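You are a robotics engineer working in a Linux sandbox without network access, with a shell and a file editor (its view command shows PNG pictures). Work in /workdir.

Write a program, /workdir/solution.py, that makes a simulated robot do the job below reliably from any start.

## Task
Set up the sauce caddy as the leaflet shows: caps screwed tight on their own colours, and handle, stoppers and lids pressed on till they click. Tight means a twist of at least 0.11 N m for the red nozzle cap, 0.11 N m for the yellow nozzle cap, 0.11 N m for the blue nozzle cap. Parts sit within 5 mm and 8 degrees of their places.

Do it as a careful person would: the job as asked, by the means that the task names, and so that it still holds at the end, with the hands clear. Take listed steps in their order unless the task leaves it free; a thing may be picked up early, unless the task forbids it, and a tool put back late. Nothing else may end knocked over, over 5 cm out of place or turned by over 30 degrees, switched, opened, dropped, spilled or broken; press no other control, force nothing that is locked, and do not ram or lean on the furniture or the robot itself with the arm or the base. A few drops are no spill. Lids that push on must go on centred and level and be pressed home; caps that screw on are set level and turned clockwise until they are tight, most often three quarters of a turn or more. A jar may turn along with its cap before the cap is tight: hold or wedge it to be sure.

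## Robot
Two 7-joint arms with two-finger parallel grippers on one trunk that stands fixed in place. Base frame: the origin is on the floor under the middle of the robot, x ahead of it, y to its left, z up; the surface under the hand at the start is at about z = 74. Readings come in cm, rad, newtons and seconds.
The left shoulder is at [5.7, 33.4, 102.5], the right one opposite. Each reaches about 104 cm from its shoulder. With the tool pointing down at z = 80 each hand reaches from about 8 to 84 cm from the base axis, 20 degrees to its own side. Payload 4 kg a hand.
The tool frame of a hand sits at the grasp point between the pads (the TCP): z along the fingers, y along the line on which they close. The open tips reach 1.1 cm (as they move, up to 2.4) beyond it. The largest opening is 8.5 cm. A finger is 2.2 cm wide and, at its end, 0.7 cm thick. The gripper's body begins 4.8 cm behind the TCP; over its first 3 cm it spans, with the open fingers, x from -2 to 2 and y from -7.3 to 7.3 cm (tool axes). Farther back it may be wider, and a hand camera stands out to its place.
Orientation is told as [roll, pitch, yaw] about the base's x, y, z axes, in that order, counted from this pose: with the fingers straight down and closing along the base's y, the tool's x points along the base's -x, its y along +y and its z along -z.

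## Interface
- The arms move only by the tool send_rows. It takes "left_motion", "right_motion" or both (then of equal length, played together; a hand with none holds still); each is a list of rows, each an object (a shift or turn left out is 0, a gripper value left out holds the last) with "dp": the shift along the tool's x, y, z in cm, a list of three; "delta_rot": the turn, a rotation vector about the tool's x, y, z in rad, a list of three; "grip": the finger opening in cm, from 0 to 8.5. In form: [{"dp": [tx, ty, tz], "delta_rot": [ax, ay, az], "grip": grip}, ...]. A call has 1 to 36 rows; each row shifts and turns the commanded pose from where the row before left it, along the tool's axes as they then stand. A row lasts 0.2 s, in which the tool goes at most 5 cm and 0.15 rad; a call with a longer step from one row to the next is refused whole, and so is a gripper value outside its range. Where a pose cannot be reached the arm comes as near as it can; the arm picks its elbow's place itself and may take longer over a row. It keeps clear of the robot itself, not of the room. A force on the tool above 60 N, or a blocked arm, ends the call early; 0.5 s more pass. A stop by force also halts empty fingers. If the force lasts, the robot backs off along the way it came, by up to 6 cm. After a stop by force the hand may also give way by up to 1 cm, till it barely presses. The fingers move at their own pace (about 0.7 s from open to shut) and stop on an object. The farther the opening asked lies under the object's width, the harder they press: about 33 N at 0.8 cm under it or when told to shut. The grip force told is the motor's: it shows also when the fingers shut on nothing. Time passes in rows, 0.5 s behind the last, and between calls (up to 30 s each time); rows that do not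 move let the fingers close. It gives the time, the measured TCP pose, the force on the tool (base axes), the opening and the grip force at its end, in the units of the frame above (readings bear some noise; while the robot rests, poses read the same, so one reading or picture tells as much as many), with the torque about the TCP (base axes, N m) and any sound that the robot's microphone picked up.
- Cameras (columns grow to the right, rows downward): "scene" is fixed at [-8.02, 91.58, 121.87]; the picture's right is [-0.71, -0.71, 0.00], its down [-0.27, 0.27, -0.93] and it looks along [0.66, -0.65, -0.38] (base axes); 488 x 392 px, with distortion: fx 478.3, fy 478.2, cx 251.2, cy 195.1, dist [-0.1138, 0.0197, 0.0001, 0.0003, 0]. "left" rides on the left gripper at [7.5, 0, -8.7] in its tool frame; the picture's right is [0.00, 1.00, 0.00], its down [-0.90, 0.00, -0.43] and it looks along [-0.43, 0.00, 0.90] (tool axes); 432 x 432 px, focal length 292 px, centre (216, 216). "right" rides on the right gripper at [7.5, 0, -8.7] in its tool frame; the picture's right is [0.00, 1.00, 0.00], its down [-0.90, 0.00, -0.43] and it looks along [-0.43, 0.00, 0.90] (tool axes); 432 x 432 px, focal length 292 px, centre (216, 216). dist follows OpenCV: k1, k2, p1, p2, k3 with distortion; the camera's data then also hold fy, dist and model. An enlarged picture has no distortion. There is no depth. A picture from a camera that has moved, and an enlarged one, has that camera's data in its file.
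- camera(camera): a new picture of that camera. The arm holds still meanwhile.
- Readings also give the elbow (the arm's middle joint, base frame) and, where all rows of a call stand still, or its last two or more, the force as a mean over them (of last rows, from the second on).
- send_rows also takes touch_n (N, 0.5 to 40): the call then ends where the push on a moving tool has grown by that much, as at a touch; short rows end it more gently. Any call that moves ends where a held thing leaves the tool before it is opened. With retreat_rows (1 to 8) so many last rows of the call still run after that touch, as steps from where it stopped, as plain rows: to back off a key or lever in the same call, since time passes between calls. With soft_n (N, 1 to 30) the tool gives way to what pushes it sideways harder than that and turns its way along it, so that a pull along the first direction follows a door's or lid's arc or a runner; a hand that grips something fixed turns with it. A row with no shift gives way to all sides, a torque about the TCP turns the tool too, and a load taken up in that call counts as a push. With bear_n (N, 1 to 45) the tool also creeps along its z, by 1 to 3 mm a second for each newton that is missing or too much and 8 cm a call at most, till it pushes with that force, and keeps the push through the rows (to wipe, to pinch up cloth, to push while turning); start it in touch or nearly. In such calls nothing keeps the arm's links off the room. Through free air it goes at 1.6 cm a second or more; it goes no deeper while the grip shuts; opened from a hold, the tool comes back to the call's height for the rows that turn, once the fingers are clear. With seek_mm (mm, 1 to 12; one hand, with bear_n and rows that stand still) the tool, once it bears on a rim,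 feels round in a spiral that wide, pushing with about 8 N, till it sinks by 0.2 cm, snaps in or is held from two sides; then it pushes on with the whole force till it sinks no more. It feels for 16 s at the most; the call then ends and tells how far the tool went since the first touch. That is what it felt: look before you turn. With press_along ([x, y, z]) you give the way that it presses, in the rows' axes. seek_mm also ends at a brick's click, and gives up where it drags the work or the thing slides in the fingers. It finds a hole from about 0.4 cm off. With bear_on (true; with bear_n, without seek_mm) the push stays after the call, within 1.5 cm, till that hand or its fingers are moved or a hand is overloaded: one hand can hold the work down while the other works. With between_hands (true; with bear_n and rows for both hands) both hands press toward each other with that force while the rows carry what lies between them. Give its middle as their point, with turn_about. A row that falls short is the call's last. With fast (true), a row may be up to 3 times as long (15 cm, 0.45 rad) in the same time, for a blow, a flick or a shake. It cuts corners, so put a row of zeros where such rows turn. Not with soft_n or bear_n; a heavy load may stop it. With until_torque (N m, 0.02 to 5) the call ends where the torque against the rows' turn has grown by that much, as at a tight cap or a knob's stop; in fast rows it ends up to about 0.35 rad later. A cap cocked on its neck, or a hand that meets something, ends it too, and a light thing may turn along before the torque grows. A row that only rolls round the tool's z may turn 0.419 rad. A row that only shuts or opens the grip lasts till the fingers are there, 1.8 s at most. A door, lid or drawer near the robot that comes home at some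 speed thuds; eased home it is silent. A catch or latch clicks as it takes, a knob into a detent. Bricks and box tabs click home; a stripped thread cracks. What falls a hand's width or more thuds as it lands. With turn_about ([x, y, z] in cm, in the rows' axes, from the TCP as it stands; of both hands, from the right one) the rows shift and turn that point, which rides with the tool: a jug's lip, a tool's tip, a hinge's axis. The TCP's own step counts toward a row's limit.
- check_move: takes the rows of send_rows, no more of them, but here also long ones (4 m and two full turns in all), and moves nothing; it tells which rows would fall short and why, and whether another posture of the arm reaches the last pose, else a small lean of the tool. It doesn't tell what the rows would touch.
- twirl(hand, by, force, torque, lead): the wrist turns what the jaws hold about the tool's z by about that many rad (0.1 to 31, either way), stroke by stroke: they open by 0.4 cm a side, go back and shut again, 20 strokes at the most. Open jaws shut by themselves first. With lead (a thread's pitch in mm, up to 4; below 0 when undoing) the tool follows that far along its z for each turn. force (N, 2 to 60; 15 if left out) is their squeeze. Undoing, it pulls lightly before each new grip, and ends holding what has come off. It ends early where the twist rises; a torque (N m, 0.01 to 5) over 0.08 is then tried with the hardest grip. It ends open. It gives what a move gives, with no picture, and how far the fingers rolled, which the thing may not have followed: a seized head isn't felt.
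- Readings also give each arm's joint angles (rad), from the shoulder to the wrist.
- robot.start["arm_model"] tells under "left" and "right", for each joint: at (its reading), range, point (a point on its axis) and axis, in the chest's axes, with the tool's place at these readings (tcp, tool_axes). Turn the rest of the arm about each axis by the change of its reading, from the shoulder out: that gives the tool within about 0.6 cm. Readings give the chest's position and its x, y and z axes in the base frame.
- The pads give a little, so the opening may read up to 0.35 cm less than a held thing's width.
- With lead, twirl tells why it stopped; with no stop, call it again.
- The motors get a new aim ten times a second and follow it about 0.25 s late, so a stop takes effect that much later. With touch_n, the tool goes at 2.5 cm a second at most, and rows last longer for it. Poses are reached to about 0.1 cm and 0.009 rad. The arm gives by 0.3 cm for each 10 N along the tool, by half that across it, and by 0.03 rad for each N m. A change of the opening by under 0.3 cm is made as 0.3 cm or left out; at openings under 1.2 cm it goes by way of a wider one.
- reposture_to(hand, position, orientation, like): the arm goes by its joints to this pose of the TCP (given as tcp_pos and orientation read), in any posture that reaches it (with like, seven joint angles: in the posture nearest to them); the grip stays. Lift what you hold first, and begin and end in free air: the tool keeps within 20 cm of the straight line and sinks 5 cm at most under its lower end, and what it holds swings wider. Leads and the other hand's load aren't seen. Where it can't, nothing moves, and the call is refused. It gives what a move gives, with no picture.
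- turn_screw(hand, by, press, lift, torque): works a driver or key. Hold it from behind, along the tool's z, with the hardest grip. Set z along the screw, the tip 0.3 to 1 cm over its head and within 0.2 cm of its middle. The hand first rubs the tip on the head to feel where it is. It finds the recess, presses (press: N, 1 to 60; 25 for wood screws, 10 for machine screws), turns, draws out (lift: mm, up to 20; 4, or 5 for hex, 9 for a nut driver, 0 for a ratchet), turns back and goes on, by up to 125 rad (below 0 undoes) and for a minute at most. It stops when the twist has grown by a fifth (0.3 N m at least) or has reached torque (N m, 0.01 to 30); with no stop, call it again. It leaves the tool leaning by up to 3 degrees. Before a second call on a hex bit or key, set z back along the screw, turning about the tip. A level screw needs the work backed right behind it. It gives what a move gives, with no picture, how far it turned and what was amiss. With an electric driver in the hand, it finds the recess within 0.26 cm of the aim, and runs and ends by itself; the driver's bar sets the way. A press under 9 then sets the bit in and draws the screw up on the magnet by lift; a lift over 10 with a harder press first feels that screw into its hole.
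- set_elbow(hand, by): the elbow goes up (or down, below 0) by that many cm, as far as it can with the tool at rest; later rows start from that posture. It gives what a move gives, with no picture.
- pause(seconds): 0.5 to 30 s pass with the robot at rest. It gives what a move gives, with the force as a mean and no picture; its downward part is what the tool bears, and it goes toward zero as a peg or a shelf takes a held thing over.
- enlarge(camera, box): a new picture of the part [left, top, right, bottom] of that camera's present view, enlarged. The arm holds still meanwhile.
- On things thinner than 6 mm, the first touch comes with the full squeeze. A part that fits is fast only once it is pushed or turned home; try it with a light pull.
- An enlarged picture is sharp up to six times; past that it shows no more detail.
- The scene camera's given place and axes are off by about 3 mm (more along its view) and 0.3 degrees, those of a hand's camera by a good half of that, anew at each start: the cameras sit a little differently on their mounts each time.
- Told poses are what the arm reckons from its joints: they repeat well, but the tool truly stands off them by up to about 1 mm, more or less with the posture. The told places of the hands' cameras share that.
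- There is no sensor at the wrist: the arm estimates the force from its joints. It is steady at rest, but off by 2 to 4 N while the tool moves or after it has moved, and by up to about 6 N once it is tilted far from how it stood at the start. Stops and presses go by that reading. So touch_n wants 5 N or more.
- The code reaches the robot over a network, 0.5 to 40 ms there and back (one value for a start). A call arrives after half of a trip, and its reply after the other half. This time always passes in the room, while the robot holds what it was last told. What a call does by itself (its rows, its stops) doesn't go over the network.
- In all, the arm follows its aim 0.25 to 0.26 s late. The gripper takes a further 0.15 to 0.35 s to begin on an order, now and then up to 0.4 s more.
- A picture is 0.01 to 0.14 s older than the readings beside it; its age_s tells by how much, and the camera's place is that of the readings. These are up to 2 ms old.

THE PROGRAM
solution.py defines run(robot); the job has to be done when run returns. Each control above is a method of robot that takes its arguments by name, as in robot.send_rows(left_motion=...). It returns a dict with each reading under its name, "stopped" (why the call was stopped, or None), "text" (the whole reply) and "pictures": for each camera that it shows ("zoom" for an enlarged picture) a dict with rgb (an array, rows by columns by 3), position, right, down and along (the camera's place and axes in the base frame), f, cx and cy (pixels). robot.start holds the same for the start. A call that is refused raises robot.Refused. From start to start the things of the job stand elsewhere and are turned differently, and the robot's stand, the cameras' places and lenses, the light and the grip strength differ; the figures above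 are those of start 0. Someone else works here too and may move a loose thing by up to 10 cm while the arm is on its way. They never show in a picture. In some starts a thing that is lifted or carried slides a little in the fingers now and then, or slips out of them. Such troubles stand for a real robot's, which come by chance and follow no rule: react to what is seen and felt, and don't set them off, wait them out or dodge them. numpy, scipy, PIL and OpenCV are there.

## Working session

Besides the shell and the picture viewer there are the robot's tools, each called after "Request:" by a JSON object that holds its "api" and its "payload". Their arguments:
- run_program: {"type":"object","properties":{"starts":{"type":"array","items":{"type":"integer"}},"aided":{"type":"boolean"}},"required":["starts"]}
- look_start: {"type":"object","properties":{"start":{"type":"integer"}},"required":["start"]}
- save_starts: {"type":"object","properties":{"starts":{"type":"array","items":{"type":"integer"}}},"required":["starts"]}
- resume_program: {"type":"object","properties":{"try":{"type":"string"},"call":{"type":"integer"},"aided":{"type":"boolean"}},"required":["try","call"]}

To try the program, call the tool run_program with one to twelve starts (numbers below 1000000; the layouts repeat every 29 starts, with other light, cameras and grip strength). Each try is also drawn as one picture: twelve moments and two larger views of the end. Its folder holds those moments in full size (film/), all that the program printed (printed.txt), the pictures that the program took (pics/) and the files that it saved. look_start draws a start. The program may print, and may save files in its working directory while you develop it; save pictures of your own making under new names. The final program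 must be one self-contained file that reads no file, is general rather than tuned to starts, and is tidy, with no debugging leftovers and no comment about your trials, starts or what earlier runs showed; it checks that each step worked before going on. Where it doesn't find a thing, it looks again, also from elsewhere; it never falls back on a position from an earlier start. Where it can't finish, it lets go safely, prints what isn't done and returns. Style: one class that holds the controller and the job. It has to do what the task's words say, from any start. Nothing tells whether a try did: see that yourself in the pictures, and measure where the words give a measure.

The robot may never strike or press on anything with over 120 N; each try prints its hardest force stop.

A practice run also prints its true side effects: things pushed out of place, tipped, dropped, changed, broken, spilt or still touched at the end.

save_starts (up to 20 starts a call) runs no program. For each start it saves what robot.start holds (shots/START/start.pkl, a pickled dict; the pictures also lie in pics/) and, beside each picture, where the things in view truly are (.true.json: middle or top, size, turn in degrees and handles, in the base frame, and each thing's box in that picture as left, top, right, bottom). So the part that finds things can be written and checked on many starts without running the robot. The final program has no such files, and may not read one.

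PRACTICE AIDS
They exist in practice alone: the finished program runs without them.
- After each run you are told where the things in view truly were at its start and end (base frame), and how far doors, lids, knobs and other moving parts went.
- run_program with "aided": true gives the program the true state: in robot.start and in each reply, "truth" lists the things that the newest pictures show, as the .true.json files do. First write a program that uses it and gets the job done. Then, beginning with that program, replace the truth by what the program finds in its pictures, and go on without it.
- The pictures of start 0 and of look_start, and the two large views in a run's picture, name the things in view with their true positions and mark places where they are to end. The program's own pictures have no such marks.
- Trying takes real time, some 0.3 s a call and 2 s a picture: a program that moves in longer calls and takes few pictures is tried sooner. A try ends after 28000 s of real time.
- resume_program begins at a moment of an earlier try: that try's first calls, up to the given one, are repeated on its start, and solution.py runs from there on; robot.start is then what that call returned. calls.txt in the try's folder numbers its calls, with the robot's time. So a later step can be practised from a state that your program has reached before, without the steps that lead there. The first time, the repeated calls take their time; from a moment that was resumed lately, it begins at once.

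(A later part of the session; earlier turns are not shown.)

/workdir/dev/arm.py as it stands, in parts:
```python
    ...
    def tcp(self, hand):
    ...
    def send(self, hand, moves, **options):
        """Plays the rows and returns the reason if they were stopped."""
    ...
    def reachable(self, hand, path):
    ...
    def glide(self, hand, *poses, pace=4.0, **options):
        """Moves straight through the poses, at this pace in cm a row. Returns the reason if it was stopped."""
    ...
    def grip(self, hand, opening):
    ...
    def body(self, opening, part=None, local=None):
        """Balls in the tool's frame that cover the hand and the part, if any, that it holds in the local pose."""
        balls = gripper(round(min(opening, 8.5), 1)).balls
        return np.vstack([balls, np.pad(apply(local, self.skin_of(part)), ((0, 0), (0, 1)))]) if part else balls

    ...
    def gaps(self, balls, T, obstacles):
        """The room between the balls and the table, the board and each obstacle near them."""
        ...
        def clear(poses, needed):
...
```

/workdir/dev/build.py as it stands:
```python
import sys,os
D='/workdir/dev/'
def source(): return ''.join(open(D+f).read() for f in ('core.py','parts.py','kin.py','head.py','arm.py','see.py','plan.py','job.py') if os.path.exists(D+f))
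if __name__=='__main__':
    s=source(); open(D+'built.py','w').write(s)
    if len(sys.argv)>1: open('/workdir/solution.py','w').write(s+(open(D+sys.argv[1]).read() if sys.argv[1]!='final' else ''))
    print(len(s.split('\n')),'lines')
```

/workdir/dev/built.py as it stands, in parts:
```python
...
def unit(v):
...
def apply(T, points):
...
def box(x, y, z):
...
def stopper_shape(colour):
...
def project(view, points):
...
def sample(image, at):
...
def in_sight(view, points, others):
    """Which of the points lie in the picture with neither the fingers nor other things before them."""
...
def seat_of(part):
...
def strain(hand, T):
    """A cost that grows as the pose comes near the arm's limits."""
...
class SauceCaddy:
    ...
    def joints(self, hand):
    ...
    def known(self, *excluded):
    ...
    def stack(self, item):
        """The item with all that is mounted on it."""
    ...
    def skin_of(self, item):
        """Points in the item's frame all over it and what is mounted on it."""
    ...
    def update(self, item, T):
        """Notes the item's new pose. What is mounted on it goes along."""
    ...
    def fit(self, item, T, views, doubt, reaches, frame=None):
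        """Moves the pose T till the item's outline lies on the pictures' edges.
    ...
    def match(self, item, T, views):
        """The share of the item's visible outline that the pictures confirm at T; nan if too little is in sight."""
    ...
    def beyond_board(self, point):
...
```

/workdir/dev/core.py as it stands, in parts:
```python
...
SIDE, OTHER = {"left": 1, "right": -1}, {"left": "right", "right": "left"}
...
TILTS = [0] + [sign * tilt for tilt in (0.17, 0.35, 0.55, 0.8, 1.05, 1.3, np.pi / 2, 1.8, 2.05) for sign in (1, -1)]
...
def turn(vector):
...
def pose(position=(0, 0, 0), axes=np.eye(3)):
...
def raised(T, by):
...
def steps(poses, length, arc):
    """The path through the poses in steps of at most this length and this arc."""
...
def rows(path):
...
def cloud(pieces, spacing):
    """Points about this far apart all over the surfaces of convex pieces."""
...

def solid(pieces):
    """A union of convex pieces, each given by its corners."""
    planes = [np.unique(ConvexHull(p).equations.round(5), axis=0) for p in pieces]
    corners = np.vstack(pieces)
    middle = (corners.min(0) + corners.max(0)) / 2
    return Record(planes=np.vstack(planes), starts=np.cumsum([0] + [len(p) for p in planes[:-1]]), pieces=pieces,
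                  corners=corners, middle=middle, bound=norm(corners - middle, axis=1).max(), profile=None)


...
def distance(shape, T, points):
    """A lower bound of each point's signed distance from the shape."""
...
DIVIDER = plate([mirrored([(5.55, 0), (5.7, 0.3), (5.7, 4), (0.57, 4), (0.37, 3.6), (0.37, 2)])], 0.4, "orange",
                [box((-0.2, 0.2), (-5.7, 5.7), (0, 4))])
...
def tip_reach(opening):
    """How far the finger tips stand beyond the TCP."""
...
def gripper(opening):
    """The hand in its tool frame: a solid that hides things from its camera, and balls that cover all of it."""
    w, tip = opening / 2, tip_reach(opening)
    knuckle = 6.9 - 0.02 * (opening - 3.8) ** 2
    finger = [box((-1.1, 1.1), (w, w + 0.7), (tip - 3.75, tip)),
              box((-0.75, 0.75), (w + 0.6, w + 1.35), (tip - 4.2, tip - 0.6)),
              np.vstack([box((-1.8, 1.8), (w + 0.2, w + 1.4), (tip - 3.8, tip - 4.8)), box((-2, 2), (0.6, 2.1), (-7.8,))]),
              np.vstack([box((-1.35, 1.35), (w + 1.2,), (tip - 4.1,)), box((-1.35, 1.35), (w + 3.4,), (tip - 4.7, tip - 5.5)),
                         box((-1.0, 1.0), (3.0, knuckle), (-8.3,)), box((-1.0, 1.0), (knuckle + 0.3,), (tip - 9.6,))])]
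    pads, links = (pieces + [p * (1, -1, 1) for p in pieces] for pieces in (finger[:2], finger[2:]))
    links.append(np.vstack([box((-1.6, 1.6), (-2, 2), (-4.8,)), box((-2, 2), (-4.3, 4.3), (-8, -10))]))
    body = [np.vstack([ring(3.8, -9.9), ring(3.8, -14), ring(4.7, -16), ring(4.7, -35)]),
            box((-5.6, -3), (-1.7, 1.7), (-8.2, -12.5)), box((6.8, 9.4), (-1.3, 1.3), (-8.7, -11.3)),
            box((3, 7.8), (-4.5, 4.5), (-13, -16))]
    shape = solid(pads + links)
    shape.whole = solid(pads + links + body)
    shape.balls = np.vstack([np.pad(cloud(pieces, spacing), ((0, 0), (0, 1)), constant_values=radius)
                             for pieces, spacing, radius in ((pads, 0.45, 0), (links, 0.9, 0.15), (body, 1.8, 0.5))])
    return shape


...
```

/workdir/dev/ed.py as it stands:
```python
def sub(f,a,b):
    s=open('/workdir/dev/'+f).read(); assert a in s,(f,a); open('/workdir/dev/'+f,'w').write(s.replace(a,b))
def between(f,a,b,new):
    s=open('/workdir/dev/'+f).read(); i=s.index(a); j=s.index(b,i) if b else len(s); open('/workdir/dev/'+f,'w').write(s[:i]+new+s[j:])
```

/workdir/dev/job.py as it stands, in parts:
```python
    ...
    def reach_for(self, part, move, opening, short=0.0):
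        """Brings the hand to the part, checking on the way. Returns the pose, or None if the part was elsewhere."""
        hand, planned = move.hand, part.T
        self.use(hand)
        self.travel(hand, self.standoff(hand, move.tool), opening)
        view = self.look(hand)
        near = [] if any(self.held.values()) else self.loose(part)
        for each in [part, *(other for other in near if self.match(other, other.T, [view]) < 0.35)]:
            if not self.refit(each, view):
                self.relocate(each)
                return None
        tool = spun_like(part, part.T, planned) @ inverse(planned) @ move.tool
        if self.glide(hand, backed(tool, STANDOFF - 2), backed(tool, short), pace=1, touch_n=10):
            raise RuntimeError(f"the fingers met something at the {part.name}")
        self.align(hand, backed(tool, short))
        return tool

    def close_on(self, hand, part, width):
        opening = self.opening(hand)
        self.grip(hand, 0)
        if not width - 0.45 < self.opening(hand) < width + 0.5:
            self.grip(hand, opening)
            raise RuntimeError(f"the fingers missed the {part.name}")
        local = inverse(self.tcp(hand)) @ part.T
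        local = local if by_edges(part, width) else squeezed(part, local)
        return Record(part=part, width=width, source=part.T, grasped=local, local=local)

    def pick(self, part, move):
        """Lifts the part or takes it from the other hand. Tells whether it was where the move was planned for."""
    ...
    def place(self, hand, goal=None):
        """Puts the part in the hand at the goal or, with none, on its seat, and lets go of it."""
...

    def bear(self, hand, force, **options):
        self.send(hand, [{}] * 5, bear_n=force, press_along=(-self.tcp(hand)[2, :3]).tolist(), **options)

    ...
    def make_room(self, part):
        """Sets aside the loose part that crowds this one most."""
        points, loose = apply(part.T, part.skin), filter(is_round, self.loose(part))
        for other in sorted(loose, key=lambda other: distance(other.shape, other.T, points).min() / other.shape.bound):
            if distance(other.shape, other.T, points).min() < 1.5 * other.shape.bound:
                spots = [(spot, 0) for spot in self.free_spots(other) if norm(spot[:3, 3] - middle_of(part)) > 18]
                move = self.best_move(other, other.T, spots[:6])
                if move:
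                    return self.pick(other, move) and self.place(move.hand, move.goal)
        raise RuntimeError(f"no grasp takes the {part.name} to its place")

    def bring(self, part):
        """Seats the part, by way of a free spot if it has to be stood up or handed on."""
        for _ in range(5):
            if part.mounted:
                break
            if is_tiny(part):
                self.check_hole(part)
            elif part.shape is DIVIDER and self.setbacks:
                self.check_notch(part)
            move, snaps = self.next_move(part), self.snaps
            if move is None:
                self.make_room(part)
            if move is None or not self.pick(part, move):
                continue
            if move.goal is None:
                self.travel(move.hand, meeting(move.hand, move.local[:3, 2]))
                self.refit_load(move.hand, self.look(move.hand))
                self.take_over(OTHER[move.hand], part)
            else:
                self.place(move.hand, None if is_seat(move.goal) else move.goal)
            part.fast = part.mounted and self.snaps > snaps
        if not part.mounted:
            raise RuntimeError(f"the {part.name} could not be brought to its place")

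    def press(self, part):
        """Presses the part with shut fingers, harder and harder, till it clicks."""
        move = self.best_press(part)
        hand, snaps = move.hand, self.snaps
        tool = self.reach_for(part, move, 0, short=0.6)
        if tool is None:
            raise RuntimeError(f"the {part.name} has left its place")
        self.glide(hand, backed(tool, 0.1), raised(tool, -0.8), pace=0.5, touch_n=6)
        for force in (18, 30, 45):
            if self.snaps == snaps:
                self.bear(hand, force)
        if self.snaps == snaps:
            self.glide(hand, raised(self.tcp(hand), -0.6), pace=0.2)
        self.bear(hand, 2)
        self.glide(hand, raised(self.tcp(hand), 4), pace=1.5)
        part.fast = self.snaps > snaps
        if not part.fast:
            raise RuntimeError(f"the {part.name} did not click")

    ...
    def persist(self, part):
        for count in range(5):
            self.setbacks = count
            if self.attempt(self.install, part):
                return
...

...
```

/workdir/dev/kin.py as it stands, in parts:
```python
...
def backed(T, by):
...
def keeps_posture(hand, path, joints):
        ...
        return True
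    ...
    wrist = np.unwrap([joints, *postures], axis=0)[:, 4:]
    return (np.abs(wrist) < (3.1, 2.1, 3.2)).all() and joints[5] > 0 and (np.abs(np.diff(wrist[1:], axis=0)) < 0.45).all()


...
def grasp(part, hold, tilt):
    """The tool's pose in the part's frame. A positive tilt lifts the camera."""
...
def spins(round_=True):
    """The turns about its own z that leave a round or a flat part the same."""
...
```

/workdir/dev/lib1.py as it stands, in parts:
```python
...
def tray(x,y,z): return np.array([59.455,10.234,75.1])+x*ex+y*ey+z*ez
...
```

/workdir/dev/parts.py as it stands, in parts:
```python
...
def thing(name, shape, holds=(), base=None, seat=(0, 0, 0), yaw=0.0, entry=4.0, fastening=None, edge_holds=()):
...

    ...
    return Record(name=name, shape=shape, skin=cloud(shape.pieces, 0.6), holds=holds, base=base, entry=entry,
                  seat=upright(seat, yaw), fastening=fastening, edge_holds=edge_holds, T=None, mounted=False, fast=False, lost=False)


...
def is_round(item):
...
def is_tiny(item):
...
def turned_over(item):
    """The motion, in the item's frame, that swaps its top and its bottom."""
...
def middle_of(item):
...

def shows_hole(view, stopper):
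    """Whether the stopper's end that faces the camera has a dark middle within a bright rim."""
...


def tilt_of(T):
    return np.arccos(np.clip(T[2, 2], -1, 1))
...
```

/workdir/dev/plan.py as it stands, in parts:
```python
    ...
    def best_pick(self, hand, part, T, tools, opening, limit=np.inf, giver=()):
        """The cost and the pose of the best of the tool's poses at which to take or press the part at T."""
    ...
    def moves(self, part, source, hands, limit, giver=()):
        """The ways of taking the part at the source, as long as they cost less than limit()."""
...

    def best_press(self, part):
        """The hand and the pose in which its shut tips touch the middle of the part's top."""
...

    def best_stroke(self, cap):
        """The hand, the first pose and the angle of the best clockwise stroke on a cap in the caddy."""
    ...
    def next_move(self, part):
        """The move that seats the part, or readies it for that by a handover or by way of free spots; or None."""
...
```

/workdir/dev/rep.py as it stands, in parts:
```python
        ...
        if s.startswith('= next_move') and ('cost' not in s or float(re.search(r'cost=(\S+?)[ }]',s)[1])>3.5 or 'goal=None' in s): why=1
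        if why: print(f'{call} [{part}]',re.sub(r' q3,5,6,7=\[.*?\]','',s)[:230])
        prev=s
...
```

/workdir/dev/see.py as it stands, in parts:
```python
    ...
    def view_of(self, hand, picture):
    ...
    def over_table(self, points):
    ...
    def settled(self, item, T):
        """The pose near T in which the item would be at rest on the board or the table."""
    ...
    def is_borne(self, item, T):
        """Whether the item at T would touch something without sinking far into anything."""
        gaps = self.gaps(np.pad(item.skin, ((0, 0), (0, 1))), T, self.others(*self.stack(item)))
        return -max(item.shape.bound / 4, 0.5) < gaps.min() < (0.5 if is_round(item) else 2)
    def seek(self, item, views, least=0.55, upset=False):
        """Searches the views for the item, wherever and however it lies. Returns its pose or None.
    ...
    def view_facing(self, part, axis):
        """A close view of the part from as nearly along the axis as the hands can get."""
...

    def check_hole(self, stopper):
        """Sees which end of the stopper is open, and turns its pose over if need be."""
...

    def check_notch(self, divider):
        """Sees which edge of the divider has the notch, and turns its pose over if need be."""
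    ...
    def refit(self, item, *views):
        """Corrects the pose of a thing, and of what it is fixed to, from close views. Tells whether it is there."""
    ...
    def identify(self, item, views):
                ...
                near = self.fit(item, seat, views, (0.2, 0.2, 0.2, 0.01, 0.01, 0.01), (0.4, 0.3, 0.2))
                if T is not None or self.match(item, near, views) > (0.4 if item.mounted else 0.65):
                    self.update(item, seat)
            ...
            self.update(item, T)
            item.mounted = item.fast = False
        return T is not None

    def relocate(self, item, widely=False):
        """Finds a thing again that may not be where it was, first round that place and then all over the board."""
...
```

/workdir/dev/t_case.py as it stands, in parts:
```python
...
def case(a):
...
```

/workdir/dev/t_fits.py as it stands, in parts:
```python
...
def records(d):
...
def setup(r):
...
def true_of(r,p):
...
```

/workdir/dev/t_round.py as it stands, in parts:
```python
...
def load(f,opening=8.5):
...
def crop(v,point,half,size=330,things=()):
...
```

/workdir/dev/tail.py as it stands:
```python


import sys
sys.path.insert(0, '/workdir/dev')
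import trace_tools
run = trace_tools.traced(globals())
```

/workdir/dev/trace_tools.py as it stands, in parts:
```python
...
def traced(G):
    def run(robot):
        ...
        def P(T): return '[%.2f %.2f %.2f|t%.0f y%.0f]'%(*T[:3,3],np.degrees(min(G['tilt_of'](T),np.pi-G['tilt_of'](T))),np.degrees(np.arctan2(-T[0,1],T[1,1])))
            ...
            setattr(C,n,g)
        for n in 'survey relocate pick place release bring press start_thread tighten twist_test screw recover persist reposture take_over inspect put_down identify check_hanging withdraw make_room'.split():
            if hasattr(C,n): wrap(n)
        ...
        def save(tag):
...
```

View /tmp/v.png

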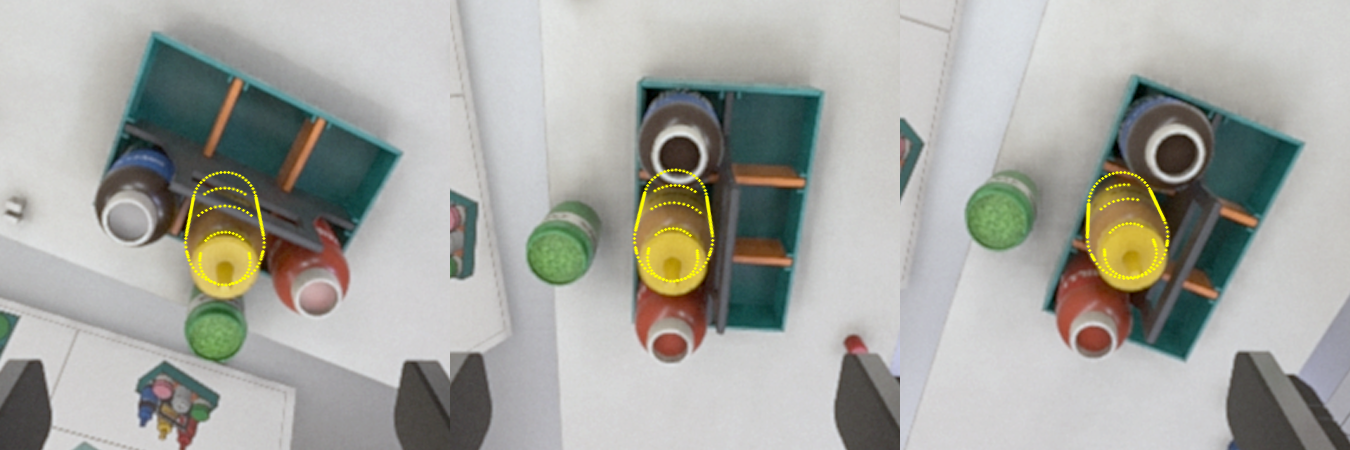

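```bash
cd /workdir && cat > dev/lg.py <<'E'
"""lg.py RUN from to [width]: part of a log"""
import sys,re
d,a,b=sys.argv[1],int(sys.argv[2]),int(sys.argv[3]); w=int(sys.argv[4]) if len(sys.argv)>4 else 170; call=0; n=0
for l in open(f'/workdir/runs/{d}/log.txt'):
    s=l.strip(); m=re.match(r'#(\d+)',s)
    if m: call=int(m[1])
    if a<=call<=b and not s.endswith('camera') and n<70: n+=1; print(re.sub(r' q3,5,6,7=\[.*?\]','',s).replace('send_ ','')[:w] if w<200 else s[:w])
E
cp /tmp/v.py dev/v.py
cat > /tmp/r.py <<'E'
import sys; sys.path.insert(0,'/workdir/dev')
from t_round import *
G={}
for f in sorted(glob.glob('/workdir/runs/023_start*/round*.pkl'))[::2]:
    c,p,views,r=load(f[14:])
    if norm(p.T[:2,3]-c.tray.T[:2,3])>14: continue
    for q in c.parts:
        if q.T is None or not (q.base is c.tray or q.base.mounted) or 'peanut' in q.name and '63' in f[-20:-12]: continue
        seat=q.T if q.mounted else seat_of(q)
        near=c.fit(q,seat,views,(0.2,0.2,0.2,0.01,0.01,0.01),(0.4,0.3,0.2)); G.setdefault((q.name.split()[-1],q.mounted),[]).append(c.match(q,near,views))
for k,a in sorted(G.items()): a=np.array(a); print(k,len(a),np.isnan(a).sum(),np.nanpercentile(a,[0,10,50,90,100]).round(2))
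E
OMP_NUM_THREADS=1 python3 /tmp/r.py 2>&1 | tail -20; cat dev/t_why.py dev/t_case.py
```

```text
('bottle', False) 1 0 [0.74 0.74 0.74 0.74 0.74]
('bottle', True) 22 0 [0.59 0.64 0.71 0.79 0.8 ]
('cap', False) 8 0 [0.1  0.1  0.14 0.15 0.15]
('cap', True) 14 0 [0.57 0.61 0.8  0.88 0.88]
('divider', True) 18 0 [0.53 0.64 0.81 0.84 0.88]
('handle', True) 9 0 [0.57 0.59 0.62 0.69 0.7 ]
('jar', False) 14 0 [0.09 0.1  0.11 0.14 0.15]
('jar', True) 4 0 [0.71 0.73 0.76 0.78 0.78]
('lid', False) 2 0 [0.5  0.51 0.55 0.59 0.6 ]
('lid', True) 2 0 [0.83 0.84 0.85 0.85 0.86]
('shaker', False) 6 0 [0.17 0.18 0.22 0.28 0.31]
('shaker', True) 3 0 [0.73 0.74 0.78 0.83 0.84]
('stopper', False) 12 0 [0.28 0.29 0.43 0.46 0.48]
('stopper', True) 7 0 [0.53 0.57 0.72 0.79 0.82]
from t_case import *
for a in sys.argv[1:]:
    c,p,views,r=case(a); p.T=c.seek(p,views,.55,True); out=[]
    names=['table','board','stand','neigh','clip1','clip2','clipH']+[q.name for q in c.known(p)]
    for w in grasps(p,p.holds):
        for sp in spins(is_round(p)):
            tool=p.T@sp@w.tool; b=c.body(w.width+.8); s=min(strain(h,tool) for h in SIDE)
            if tool[2,2]>0.05: continue
            g=list(c.gaps(b,tool,[])); g+=[c.gaps(b,tool,[o])[2:].min(initial=3) for o in c.obstacles(p)]
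            out.append((min(g),names[int(np.argmin(g))],s,w.width,w.tilt,(sp@w.tool)[1,3],P(tool)))
    out.sort(key=lambda o:-o[0]); print(a,p.name,middle_of(p).round(1),'picks',len(list(c.moves(p,p.T,SIDE,lambda:25))))
    for o in out[:2]+[o for o in out if o[2]<9][:3]: print('   gap %.2f %s strain %.1f w%.1f tilt%.2f y%.1f %s'%o)
"""replays a relocation and plans: t_case.py RUN:call ..."""
from t_round import *
from t_dry import P,nm
import os
def case(a):
    d,call=a.split(':'); fs=sorted(glob.glob(f'/workdir/runs/{d}/round*.pkl')); f=next(f for f in fs if int(f[-8:-4])>=int(call))
    c,p,views,r=load(f[14:]); st=pickle.load(open(os.path.dirname(f)+'/state_left_divider.pkl','rb'))
    c.fixtures=[(STAND,c.leaflet.T),(NEIGHBOURS,c.board.T)]+[(CLIPS[k=='handle'],st['things'][k]['T']) for k in('left divider','right divider','handle')]
    return c,p,views,r
if __name__=='__main__':
  for a in sys.argv[1:]:
    c,p,views,r=case(a); T=c.seek(p,views,.55,True); t=time.time()
    ts=[(t['centre'],t['tilt']) for t in r['truth'] if t['name']==NAMES.get(p.name) or 'divider' in p.name and 'divider' in t['name'] and t['tilt']>5]
    if T is None: print(a,p.name,'NONE',ts); continue
    if p.shape is DIVIDER and c.match(p,T@turned_over(p),views)>c.match(p,T,views): T=T@turned_over(p)
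    c.update(p,T)
    try: m=nm(c,p); s=f"{m.hand} w{m.width:.1f}/{m.opening:.1f} tilt{m.tilt:.2f} y{inverse(m.local)[1,3]:.1f} {P(m.tool)} c{m.cost:.1f} {'HAND' if m.goal is None else P(m.goal)}"
    except RuntimeError: s='FAIL picks=%d'%len(list(c.moves(p,p.T,SIDE,lambda:25)))
    print(a,p.name,'q%.2f'%p.quality,middle_of(p).round(1),round(np.degrees(tilt_of(T))),ts,s,'%.0fs'%(time.time()-t),flush=True)
```

```bash
cd /workdir && python3 - <<'E'
import sys; sys.path.insert(0,'dev')
from ed import *
sub('dev/see.py',"""                if T is not None or self.match(item, near, views) > (0.4 if item.mounted else 0.65):""","""                alike = item.shape.colours[0] == item.base.shape.colours[0]
                if T is not None or self.match(item, near, views) > (0.65 if alike and not item.mounted else 0.45):""")
E
for d in runs/02[23]_start*; do python3 - $d <<'E'
import sys,re
d=sys.argv[1]; call=0; seen=set(); last=0
for l in open(d+'/log.txt'):
    s=l.strip(); m=re.match(r'#(\d+)',s)
    if m: call=int(m[1])
    if s.startswith('> relocate'): last=call
    m=re.match(r"! bring RuntimeError\('no grasp takes the (.*) to",s)
    if m and m[1] not in seen: seen.add(m[1]); print(f'{d[5:]}:{last}',end=' ')
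E
done > /tmp/cases; cat /tmp/cases; cd dev; (OMP_NUM_THREADS=1 python3 t_why.py $(cat /tmp/cases) 2>&1 | awk '/^0/{n=0} {n++; if(n<=2||n==4) print}' | cut -c1-130)
```

```text
022_start29:109 022_start34:63 022_start34:193 022_start35:190 022_start38:115 022_start40:114 022_start41:64 022_start41:279 022_start44:62 022_start44:264 023_start63:1563 023_start67:1531 022_start29:109 right divider [71.6 -6.6 75.9] picks 6
   gap 0.21 clip2 strain 0.0 w3.9 tilt1.22 y-5.7 [70 -1 78|t8 y-78]
   gap 0.21 clip2 strain 0.0 w3.9 tilt1.22 y-5.7 [70 -1 78|t8 y-78]
022_start34:63 left divider [ 66.1 -32.7  76. ] picks 3
   gap 0.48 board strain inf w0.4 tilt2.79 y0.8 [70 -34 78|t63 y-90]
   gap 0.20 board strain 0.0 w3.9 tilt1.22 y5.7 [66 -38 78|t9 y89]
022_start34:193 left divider [ 69.4 -17.6  76.8] picks 0
   gap -0.10 right divider strain 0.0 w0.4 tilt0.80 y7.1 [69 -10 79|t46 y90]
   gap -0.10 right divider strain 0.0 w0.4 tilt0.80 y7.1 [69 -10 79|t46 y90]
022_start35:190 right divider [ 61.1 -24.9  74.2] picks 0
   gap -0.38 board strain 0.0 w4.0 tilt1.57 y-2.3 [61 -23 77|t0 y88]
   gap -0.38 board strain 0.0 w4.0 tilt1.57 y-2.3 [61 -23 77|t0 y88]
022_start38:115 right divider [ 69.3 -27.3  75.9] picks 3
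   gap 0.23 clip2 strain 0.0 w3.9 tilt1.22 y-5.7 [69 -22 78|t7 y-86]
   gap 0.23 clip2 strain 0.0 w3.9 tilt1.22 y-5.7 [69 -22 78|t7 y-86]
022_start40:114 right divider [ 73.9 -21.1  76. ] picks 4
   gap 0.44 board strain inf w0.4 tilt2.79 y0.8 [77 -21 78|t63 y105]
   gap 0.17 clip2 strain 0.0 w3.6 tilt1.02 y-2.3 [73 -19 77|t3 y104]
022_start41:64 left divider [ 84.8 -30.9  75.1] picks 0
   gap 0.59 table strain inf w4.0 tilt1.57 y0.0 [85 -31 77|t13 y-77]
   gap -0.60 table strain 0.0 w3.6 tilt1.02 y5.7 [83 -25 76|t19 y-78]
022_start41:279 right divider [ 81.9 -16.3  75.1] picks 0
   gap 0.11 table strain inf w4.0 tilt1.42 y2.3 [82 -14 77|t17 y-77]
   gap -1.08 table strain 0.2 w0.4 tilt2.79 y-0.8 [79 -18 77|t67 y101]
022_start44:62 left divider [ 62.5 -51.9  75.9] picks 0
   gap 0.30 table strain inf w0.4 tilt2.79 y0.8 [66 -53 78|t64 y83]
   gap -0.18 shaker strain 0.0 w3.6 tilt1.02 y2.3 [62 -54 77|t4 y83]
022_start44:264 right divider [ 64.3 -37.1  75.9] picks 0
   gap 0.09 board strain 0.0 w3.6 tilt1.02 y-2.3 [65 -35 77|t4 y84]
   gap 0.09 board strain 0.0 w3.6 tilt1.02 y-2.3 [65 -35 77|t4 y84]
023_start63:1563 green jar [74.4  9.2 76.4] picks 0
   gap -0.35 board strain 0.0 w4.4 tilt1.57 y1.1 [73 13 78|t40 y-92]
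   gap -0.35 board strain 0.0 w4.4 tilt1.57 y1.1 [73 13 78|t40 y-92]
023_start67:1531 red stopper [78.1  2.8 75.3] picks 0
   gap -0.35 stand strain inf w1.6 tilt0.80 y0.0 [77 3 77|t11 y179]
   gap -0.37 stand strain 0.0 w1.6 tilt1.05 y0.0 [77 3 77|t25 y179]Traceback (most recent call last):
  File "<stdin>", line 3, in <module>
  File "/workdir/dev/ed.py", line 2, in sub
    s=open('/workdir/dev/'+f).read(); assert a in s,(f,a); open('/workdir/dev/'+f,'w').write(s.replace(a,b))
      ~~~~^^^^^^^^^^^^^^^^^^^
FileNotFoundError: [Errno 2] No such file or directory: '/workdir/dev/dev/see.py'
```

```bash
cd /workdir/dev && python3 - <<'E'
from ed import *
sub('see.py',"""                if T is not None or self.match(item, near, views) > (0.4 if item.mounted else 0.65):""","""                alike = item.shape.colours[0] == item.base.shape.colours[0]
                if T is not None or self.match(item, near, views) > (0.65 if alike and not item.mounted else 0.45):""")
# lids and stoppers
between('parts.py','def shows_hole','def tilt_of','''def shows_hole(view, part):
    """Whether the end of a stopper or a lid that faces the camera is dark within a bright rim."""
    axis, ray = part.T[:3, 2], view.T[:3, 3] - middle_of(part)
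    frame = np.array([axis * np.sign(axis @ ray), unit(np.cross(axis, ray)), Z])
    rim, inner = part.shape.profile[:, 0].max() - (0.17, 0.55)
    points = box(part.shape.middle[2] + (-0.12, 0, 0.12), (-rim, -inner, inner, rim), (0,)) @ frame
    at = project(view, middle_of(part) + points.reshape(3, 4, 3))
    values = sample(cv2.GaussianBlur(view.image, None, 2), at).max(2)
    return (values[:, 1:3].mean(1) < 0.8 * values[:, ::3].min(1)).any()


'''.replace("part.shape.profile[:, 0].max() - (0.17, 0.55)","part.shape.profile[:, 0].max() - np.array([0.17, 0.55])").replace("part.shape.middle[2] + (-0.12, 0, 0.12)","part.shape.middle[2] + np.array([-0.12, 0, 0.12])"))
E
cat ed.py; grep -n "def tilt_of" -B3 parts.py; python3 build.py; cat > /tmp/r.py <<'E'
import sys; sys.path.insert(0,'/workdir/dev')
from t_fits import *
import glob
def ratio(view,part,a,b,blur):
    axis, ray = part.T[:3, 2], view.T[:3, 3] - middle_of(part)
    frame = np.array([axis * np.sign(axis @ ray), unit(np.cross(axis, ray)), Z])
    rim, inner = part.shape.profile[:, 0].max() - np.array([a, b])
    points = box(part.shape.middle[2] + np.array([-0.12, 0, 0.12]), (-rim, -inner, inner, rim), (0,)) @ frame
    values = sample(cv2.GaussianBlur(view.image, None, blur), project(view, middle_of(part) + points.reshape(3, 4, 3))).max(2)
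    return (values[:, 1:3].mean(1) / values[:, ::3].min(1)).min()
G={}; opts=[(.17,.55),(.17,.45),(.17,.65),(.14,.5)]
for d in sorted(glob.glob('/workdir/runs/023_start*'))+sorted(glob.glob('/workdir/runs/01[89]_start*')):
    for r in records(d):
        if r['kind']=='refit' and 'lid' in r['arg']:
            c,v,p=setup(r)
            if 'lid' not in p.name: continue
            if not c.refit(p,v) or in_sight(v,apply(p.T,p.skin),[]).mean()<.95: continue
            t=true_of(r,p); G.setdefault(('lid',bool(t and t['tilt']>90)),[]).append([ratio(v,p,*o,.7) for o in opts])
for f in glob.glob('/workdir/runs/0*/zoom*.pkl'):
    r=pickle.load(open(f,'rb')); v=Record(**r['view'],image=(r['image']/100).astype(np.float32)); p=Record(shape=stopper_shape('red'),T=r['T'])
    a=[ratio(v,p,*o,2) for o in opts]; G.setdefault(('stopper',a[0]<.8),[]).append(a)
for k,a in G.items(): a=np.array(a); print(k,len(a),a.min(0).round(2),a.max(0).round(2))
E
OMP_NUM_THREADS=1 python3 /tmp/r.py
```

```text
def sub(f,a,b):
    s=open('/workdir/dev/'+f).read(); assert a in s,(f,a); open('/workdir/dev/'+f,'w').write(s.replace(a,b))
def between(f,a,b,new):
    s=open('/workdir/dev/'+f).read(); i=s.index(a); j=s.index(b,i) if b else len(s); open('/workdir/dev/'+f,'w').write(s[:i]+new+s[j:])
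87-    return (values[:, 1:3].mean(1) < 0.8 * values[:, ::3].min(1)).any()
88-
89-
90:def tilt_of(T):
1832 lines
('lid', False) 38 [1.01 1.   1.01 1.02] [1.19 1.18 1.2  1.21]
('lid', True) 18 [0.38 0.43 0.36 0.4 ] [0.52 0.56 0.57 0.53]
('stopper', np.False_) 40 [0.89 0.89 0.89 0.85] [1.34 1.33 1.15 1.34]
('stopper', np.True_) 6 [0.46 0.47 0.45 0.46] [0.55 0.55 0.55 0.55]
```

```bash
cd /workdir/dev && python3 - <<'E'
from ed import *
sub('parts.py','< 0.8 * values','< 0.75 * values')
sub('parts.py',"fastening=fastening, edge_holds=edge_holds, T=None, mounted=False, fast=False, lost=False)","fastening=fastening, edge_holds=edge_holds,\n                  T=None, mounted=False, fast=False, lost=False, upset=False)")
between('see.py','    def check_hole','    def check_notch','''    def check_hole(self, part):
        """Sees which end of a stopper or a lid is open, and turns its pose over if need be."""
        view, half = self.view_facing(part, part.T[:3, 2]), int(18 + 14 * part.shape.bound)
        middle = np.clip(project(view, middle_of(part)), half, np.array(view.size) - half).astype(int)
        reply = self.robot.enlarge(camera=view.hand, box=np.r_[middle - half, middle + half].tolist())
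        view = self.view_of(view.hand, reply["pictures"]["zoom"])
        if shows_hole(view, part) == (part.T[:3, 2] @ (view.T[:3, 3] - middle_of(part)) > 0):
            part.T = part.T @ turned_over(part)

''')
sub('see.py',"            item.mounted = item.fast = False\n","            item.mounted, item.fast, item.upset = False, False, True\n")
sub('kin.py','''    return (np.abs(wrist) < (3.1, 2.1, 3.2)).all() and joints[5] > 0 and (np.abs(np.diff(wrist[1:], axis=0)) < 0.45).all()''',
'''    smooth = (np.abs(np.diff(wrist[1:], axis=0)) < 0.45).all() and (wrist[1:, 1] > 0.25).all()
    return smooth and joints[5] > 0 and (np.abs(wrist) < (3.1, 2.1, 3.2)).all()''')
between('plan.py','    def best_press','    def best_stroke','''    def best_touch(self, part):
        """The hand and the pose in which its shut tips touch the part right over its middle."""
        plumb = middle_of(part) + np.arange(0, part.shape.bound, 0.02)[:, None] * Z
        best, top = Record(cost=np.inf), pose(plumb[distance(part.shape, part.T, plumb) < 0.01][-1])
        for tilt, hand in product(TILTS[:9], SIDE):
            tool = pose(axes=turn(Y * tilt) * (-1, 1, -1)) @ pose((1.1 * np.sign(tilt), 0, -tip_reach(0)))
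            cost, tool = self.best_pick(hand, part, part.T, [top @ spin @ tool for spin in spins()], 0, best.cost)
            if cost + 0.5 * self.parked[hand] + abs(tilt) < best.cost:
                best = Record(hand=hand, tool=tool, cost=cost + 0.5 * self.parked[hand] + abs(tilt))
        if best.cost == np.inf:
            raise RuntimeError(f"no hand reaches the top of the {part.name}")
        return best

    def best_drag(self, part, tool):
        """The shift by which the tool, touching a fallen part, should drag it for a good grasp.

        A round part is dragged only along its axis, lest it roll.
        """
        obstacles, best = self.obstacles(*self.stack(part)), Record(cost=12, shift=None)
        skin, along = balls_at(self.skin_of(part)), unit(part.T[:3, 2 if is_round(part) else 1] * (1, 1, 0))
        room = min(self.gaps(skin, raised(part.T, 0.3), obstacles).min(), 0.2) - 0.1
        for spin, length in product(spins(not is_round(part))[::1 if is_round(part) else 3], (3, 7, 12)):
            shift = apply(spin, along * length)
            way = steps([np.eye(4), pose(shift)], 0.5, 1)
            if all(self.gaps(skin, raised(T @ part.T, 0.3), obstacles).min() > room
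                   and self.gaps(self.body(0), T @ tool, obstacles).min() > 0 for T in way):
                for move in self.moves(part, self.settled(part, way[-1] @ part.T), SIDE, lambda: best.cost):
                    if move.cost + 0.1 * length < best.cost and self.over_table(middle_of(part) + shift):
                        best = Record(cost=move.cost + 0.1 * length, shift=shift)
        if best.shift is None:
            raise RuntimeError(f"no grasp takes the {part.name} to its place")
        return best.shift

''')
sub('job.py','self.best_press(','self.best_touch(')
sub('core.py','def solid(pieces):','''def balls_at(points, radius=0.0):
    return np.c_[points, np.full(len(points), radius)]


def solid(pieces):''')
sub('core.py',"""np.pad(cloud(pieces, spacing), ((0, 0), (0, 1)), constant_values=radius)""","balls_at(cloud(pieces, spacing), radius)")
sub('arm.py',"np.pad(apply(local, self.skin_of(part)), ((0, 0), (0, 1)))","balls_at(apply(local, self.skin_of(part)))")
sub('see.py',"np.pad(item.skin, ((0, 0), (0, 1)))","balls_at(item.skin)")
sub('job.py','''                    return self.pick(other, move) and self.place(move.hand, move.goal)
        raise RuntimeError(f"no grasp takes the {part.name} to its place")
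''','''                    return self.pick(other, move) and self.place(move.hand, move.goal)
        return self.drag(part)

    def drag(self, part):
        """Drags a fallen part with the shut tips to where it can be grasped."""
        move = self.best_touch(part)
        shift = self.best_drag(part, move.tool)
        self.touch(part, move)
        tool = self.tcp(move.hand)
        path = steps([tool, pose(shift) @ tool], 0.4, 1)
        if self.reachable(move.hand, path):
            self.bear(move.hand, 6, rows(path))
        self.glide(move.hand, raised(self.tcp(move.hand), 4), pace=1)
        self.relocate(part)
''')
sub('job.py','"""Sets aside the loose part that crowds this one most."""','"""Sets aside the loose part that crowds this one most or, with none, drags this one elsewhere."""')
sub('job.py','''    def bear(self, hand, force, **options):
        self.send(hand, [{}] * 5,''','''    def bear(self, hand, force, moves=None, **options):
        self.send(hand, moves or [{}] * 5,''')
sub('job.py','''            if is_tiny(part):
                self.check_hole(part)
            elif part.shape is DIVIDER and self.setbacks:
                self.check_notch(part)
''','''            if is_tiny(part) or part.upset and part.fastening == "press" and is_round(part):
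                self.check_hole(part)
            elif part.upset and part.shape is DIVIDER:
                self.check_notch(part)
''')
between('job.py','    def press(self, part):','        for force in (18','''    def touch(self, part, move):
        """Lowers the shut tips on to the part."""
        tool = self.reach_for(part, move, 0, short=0.6)
        if tool is None:
            raise RuntimeError(f"the {part.name} has left its place")
        self.glide(move.hand, backed(tool, 0.1), raised(tool, -0.8), pace=0.5, touch_n=6)

    def press(self, part):
        """Presses the part with shut fingers, harder and harder, till it clicks."""
        move = self.best_touch(part)
        hand, snaps = move.hand, self.snaps
        self.touch(part, move)
''')
sub('job.py','''pace=1, touch_n=10):
            raise''','''pace=1, touch_n=10):
            self.barred.append((hand, tool))
            raise''')
sub('job.py','''            self.grip(hand, opening)
            raise RuntimeError(f"the fingers missed''','''            self.grip(hand, opening)
            self.barred.append((hand, self.tcp(hand)))
            raise RuntimeError(f"the fingers missed''')
sub('job.py','''        for count in range(5):
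            self.setbacks = count''','''        self.barred.clear()
        for count in range(7):
            self.setbacks = count''')
sub('trace_tools.py','best_press','best_touch best_drag'); sub('trace_tools.py','withdraw make_room','withdraw make_room drag')
E
sed -i 's/best_press/best_touch/' t_*.py; python3 build.py; cat > t_drag.py <<'E'
from t_case import *
for a in sys.argv[1:]:
    c,p,views,r=case(a); p.T=c.seek(p,views,.55,True); t=time.time()
    try:
        m=c.best_touch(p); print(a,p.name,middle_of(p).round(1),round(np.degrees(tilt_of(p.T))),m.hand,P(m.tool),end=' '); s=c.best_drag(p,m.tool); print(s.round(1),end=' ')
        p.T=c.settled(p,pose(s)@p.T); m=c.next_move(p); print(m and round(m.cost,1),end=' ')
    except RuntimeError as e: print(a,e,end=' ')
    print('%.0fs'%(time.time()-t),flush=True)
E
(OMP_NUM_THREADS=1 python3 t_drag.py $(cut -d' ' -f1-7 /tmp/cases) > /tmp/a 2>&1 & OMP_NUM_THREADS=1 python3 t_drag.py $(cut -d' ' -f8- /tmp/cases) >/tmp/b 2>&1; wait); cat /tmp/a /tmp/b
```

```text
1878 lines
022_start29:109 right divider [71.6 -6.6 75.9] 118 right [72 -7 79|t0 y-170] [-0.6  2.9  0. ] 5.9 3s
022_start34:63 left divider [ 66.1 -32.7  76. ] 119 right [66 -33 79|t0 y180] [-0.1 -3.   0. ] 5.0 2s
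022_start34:193 left divider [ 69.4 -17.6  76.8] 0 right [70 -18 81|t10 y180] [3. 0. 0.] 0.6 2s
022_start35:190 right divider [ 61.1 -24.9  74.2] 90 right [61 -25 77|t0 y140] 022_start35:190 no grasp takes the right divider to its place 4s
022_start38:115 right divider [ 69.3 -27.3  75.9] 117 right [69 -27 79|t0 y180] [-0.2  3.   0. ] 5.9 2s
022_start40:114 right divider [ 73.9 -21.1  76. ] 119 right [74 -21 79|t0 y-170] [-0.7  2.9  0. ] 6.9 3s
022_start41:64 left divider [ 84.8 -30.9  75.1] 103 right [85 -31 78|t20 y-160] 022_start41:64 no grasp takes the left divider to its place 9s
022_start41:279 right divider [ 81.9 -16.3  75.1] 115 right [82 -16 78|t20 y180] 022_start41:279 no grasp takes the right divider to its place 6s
022_start44:62 left divider [ 62.5 -51.9  75.9] 118 right [63 -52 79|t0 y170] [-0.8 -6.9  0. ] 5.4 3s
022_start44:264 right divider [ 64.3 -37.1  75.9] 117 right [64 -37 79|t0 y170] 022_start44:264 no grasp takes the right divider to its place 1s
023_start63:1563 green jar [74.4  9.2 76.4] 90 left [75 9 81|t10 y160] 023_start63:1563 no grasp takes the green jar to its place 20s
023_start67:1531 red stopper [78.1  2.8 75.3] 36 left [78 3 79|t32 y110] [-3.   0.4  0. ] 3.5 4s
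```

```bash
cd /workdir/dev && cat > /tmp/r.py <<'E'
import sys; sys.path.insert(0,'/workdir/dev')
from t_case import *
ims=[]
for a in sys.argv[1:]:
    c,p,views,r=case(a); p.T=c.seek(p,views,.55,True); self,part=c,p; tool=c.best_touch(p).tool
    names=['table','board','stand','neigh','clip1','clip2','clipH']+[q.name for q in c.known(p)]
    def worst(b,T):
        g=list(c.gaps(b,T,[]))+[c.gaps(b,T,[o])[2:].min(initial=3) for o in c.obstacles(p)]; return round(min(g),2),names[int(np.argmin(g))]
    skin, along = balls_at(self.skin_of(part)), unit(part.T[:3, 2 if is_round(part) else 1] * (1, 1, 0))
    print(a,worst(skin,raised(p.T,.3)),'beyond %.1f'%c.beyond_board(middle_of(p)),end=': ')
    room=min(worst(skin,raised(p.T,.3))[0],.2)-.1
    for spin in spins(not is_round(part))[::1 if is_round(part) else 6]:
        d=apply(spin,along)
        for L in np.arange(.5,12.1,.5):
            w=worst(skin,raised(pose(d*L)@p.T,.3)); h=worst(c.body(0),pose(d*L)@tool)
            if w[0]<=room or h[0]<=0: break
        print(d[:2].round(1),L,w[1] if w[0]<=room else 'H'+h[1] if h[0]<=0 else '',end='; ')
    print(); ims.append(crop(views[1],middle_of(p),150,330,[(p.shape,p.T)]))
dv.Image.fromarray(np.hstack(ims)).save('/tmp/v.png')
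E
OMP_NUM_THREADS=1 python3 /tmp/r.py 022_start35:190 022_start41:64 022_start41:279 022_start44:264 023_start63:1563
```

```text
022_start35:190 (np.float64(0.3), 'table') beyond 2.3: [-0. -1.] 12.0 ; [ 0.8 -0.5] 1.0 stand; [0.9 0.5] 1.0 stand; [0. 1.] 7.5 stand; [-0.8  0.5] 0.5 board; [-0.9 -0.5] 0.5 board; 
022_start41:64 (np.float64(0.19), 'clip1') beyond -0.2: [-0.2  1. ] 2.0 Hhandle; [-1.   0.3] 0.5 clip1; [-0.7 -0.7] 0.5 clip1; [ 0.2 -1. ] 12.0 ; [ 1.  -0.3] 12.0 ; [0.7 0.7] 12.0 ; 
022_start41:279 (np.float64(0.27), 'board') beyond 0.1: [-0.2  1. ] 12.0 ; [-1.   0.3] 1.0 clip2; [-0.7 -0.7] 1.0 clip2; [ 0.2 -1. ] 3.0 Hhandle; [ 1.  -0.3] 6.5 stand; [0.7 0.7] 6.0 stand; 
022_start44:264 (np.float64(0.3), 'board') beyond -5.1: [-0.1 -1. ] 1.0 Hhandle; [ 0.8 -0.6] 1.0 clip2; [0.9 0.4] 1.0 clip2; [0.1 1. ] 3.0 soy bottle; [-0.8  0.6] 1.0 Hhandle; [-0.9 -0.4] 1.0 Hhandle; 
023_start63:1563 (np.float64(-0.71), 'stand') beyond 2.6: [0. 1.] 1.5 stand; [-0. -1.] 12.0 ; 
```

View /tmp/v.png

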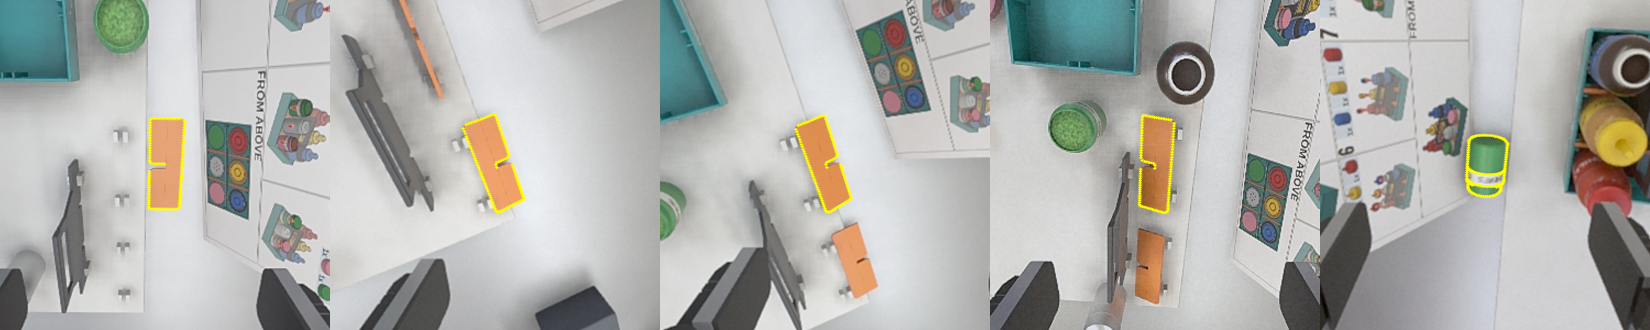

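```bash
cd /workdir/dev && python3 - <<'E'
from ed import *
between('plan.py','    def best_drag','    def best_stroke','''    def best_drag(self, part, touch):
        """The shifts, a centimetre apart, by which the touching hand should drag a fallen part for a good grasp.

        Only a plate that lies can be dragged sideways. Other things would roll or tip.
        """
        obstacles, skin = self.obstacles(*self.stack(part)), balls_at(apply(part.T, self.skin_of(part)) + 0.3 * Z)
        along = unit(part.T[:3, 2 if is_round(part) else 1] * (1, 1, 0))
        ways = [1, -1] if is_round(part) or abs(part.T[2, 2]) > 0.8 else [1, -1, 1j, -1j]
        room = min(self.gaps(skin, np.eye(4), obstacles).min(), 0.2) - 0.1
        best, paths, seen = Record(cost=14, shifts=None), [[0j]], {0j}
        for path in paths:
            shifts = [pose(cell.real * along + cell.imag * np.cross(Z, along)) for cell in path]
            T, tool, cost = shifts[-1] @ part.T, shifts[-1] @ touch.tool, 0.2 * len(path)
            if (len(path) > 30 or not self.over_table(T[:3, 3]) or strain(touch.hand, tool) == np.inf
                    or self.gaps(skin, shifts[-1], obstacles).min() < room
                    or self.gaps(self.body(0), tool, obstacles).min() < 0):
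                continue
            paths += [path + [path[-1] + way] for way in ways if path[-1] + way not in seen]
            seen.update(path[-1] + way for way in ways)
            if len(path) > 2 and len(path) % 2:
                for move in self.moves(part, self.settled(part, T), SIDE, lambda: best.cost - cost):
                    if cost + move.cost < best.cost:
                        best = Record(cost=cost + move.cost, shifts=shifts)
        if best.shifts is None:
            raise RuntimeError(f"no grasp takes the {part.name} to its place")
        return best.shifts

''')
sub('job.py','''        shift = self.best_drag(part, move.tool)
        self.touch(part, move)
        tool = self.tcp(move.hand)
        path = steps([tool, pose(shift) @ tool], 0.4, 1)
''','''        shifts = self.best_drag(part, move)
        self.touch(part, move)
        path = steps([shift @ self.tcp(move.hand) for shift in shifts], 0.6, 1)
''')
E
sed -i 's/s=c.best_drag(p,m.tool); print(s.round(1),end=. .)/S=c.best_drag(p,m); s=S[-1][:3,3]; print(len(S),s.round(1),end=" ")/' t_drag.py; python3 build.py
(OMP_NUM_THREADS=1 python3 t_drag.py $(cut -d' ' -f3,4,7,8 /tmp/cases) > /tmp/a 2>&1 & OMP_NUM_THREADS=1 python3 t_drag.py $(cut -d' ' -f9- /tmp/cases) >/tmp/b 2>&1; wait); cat /tmp/a /tmp/b; cat t_casekin.py | head -30
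```

```text
1884 lines
022_start34:193 left divider [ 69.4 -17.6  76.8] 0 right [70 -18 81|t10 y180] 9 [-0.  8.  0.] 0.6 1s
022_start35:190 right divider [ 61.1 -24.9  74.2] 90 right [61 -25 77|t0 y140] 15 [  1.5 -12.1   0. ] 4.7 11s
022_start41:64 left divider [ 84.8 -30.9  75.1] 103 right [85 -31 78|t20 y-160] 022_start41:64 no grasp takes the left divider to its place 36s
022_start41:279 right divider [ 81.9 -16.3  75.1] 115 right [82 -16 78|t20 y180] 022_start41:279 no grasp takes the right divider to its place 31s
022_start44:62 left divider [ 62.5 -51.9  75.9] 118 right [63 -52 79|t0 y170] 7 [-0.7 -6.   0. ] 5.4 5s
022_start44:264 right divider [ 64.3 -37.1  75.9] 117 right [64 -37 79|t0 y170] 022_start44:264 no grasp takes the right divider to its place 1s
023_start63:1563 green jar [74.4  9.2 76.4] 90 left [75 9 81|t10 y160] 023_start63:1563 no grasp takes the green jar to its place 29s
023_start67:1531 red stopper [78.1  2.8 75.3] 36 left [78 3 79|t32 y110] 3 [-2.   0.3 -0. ] 3.5 3s
"""replays a relocation, then brings the part on the fake robot"""
from t_case import *
from t_kin import make,built
import re
for a in sys.argv[1:]:
    c,p,views,r=case(a); T=c.seek(p,views,.55,True); t=time.time()
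    if p.shape is DIVIDER and c.match(p,T@turned_over(p),views)>c.match(p,T,views): T=T@turned_over(p)
    c.update(p,T); p.mounted=False; c.robot=Record(start=pickle.load(open('/workdir/shots/0/start.pkl','rb'))); d=make(c); pk=d.pick
    d.pick=lambda q,m:(d.notes.append(f'{q.name} {m.hand[0]} w{m.width:.1f} c{m.cost:.1f}'),pk(q,m))[1]
    d.park('left'); d.park('right'); ok=d.attempt(d.bring,p); print(a,ok,d.robot.low,' | '.join(d.notes),'%.0fs'%(time.time()-t),flush=True)
```

```bash
cd /workdir/dev && echo '{"draw":0,"setbacks":10}' > opt.json && python3 lint.py | tail -5; (OMP_NUM_THREADS=1 timeout 500 python3 t_kin.py 5 > /tmp/a 2>&1 & OMP_NUM_THREADS=1 timeout 500 python3 t_kin.py 15 >/tmp/b 2>&1; wait); cut -c1-400 /tmp/a /tmp/b; python3 build.py tail.py
```

```text
unused globals ['y']
unused methods set()
long lines 18 146
5 39s {'R': 11, 'E': 14, 's': 422, 'fail': 0} elbow (114, 'pink lid') 
15 68s {'R': 11, 'E': 8, 's': 419, 'fail': 0} elbow (114, 'peanut bottle') R:peanut bottle*
1884 lines
```

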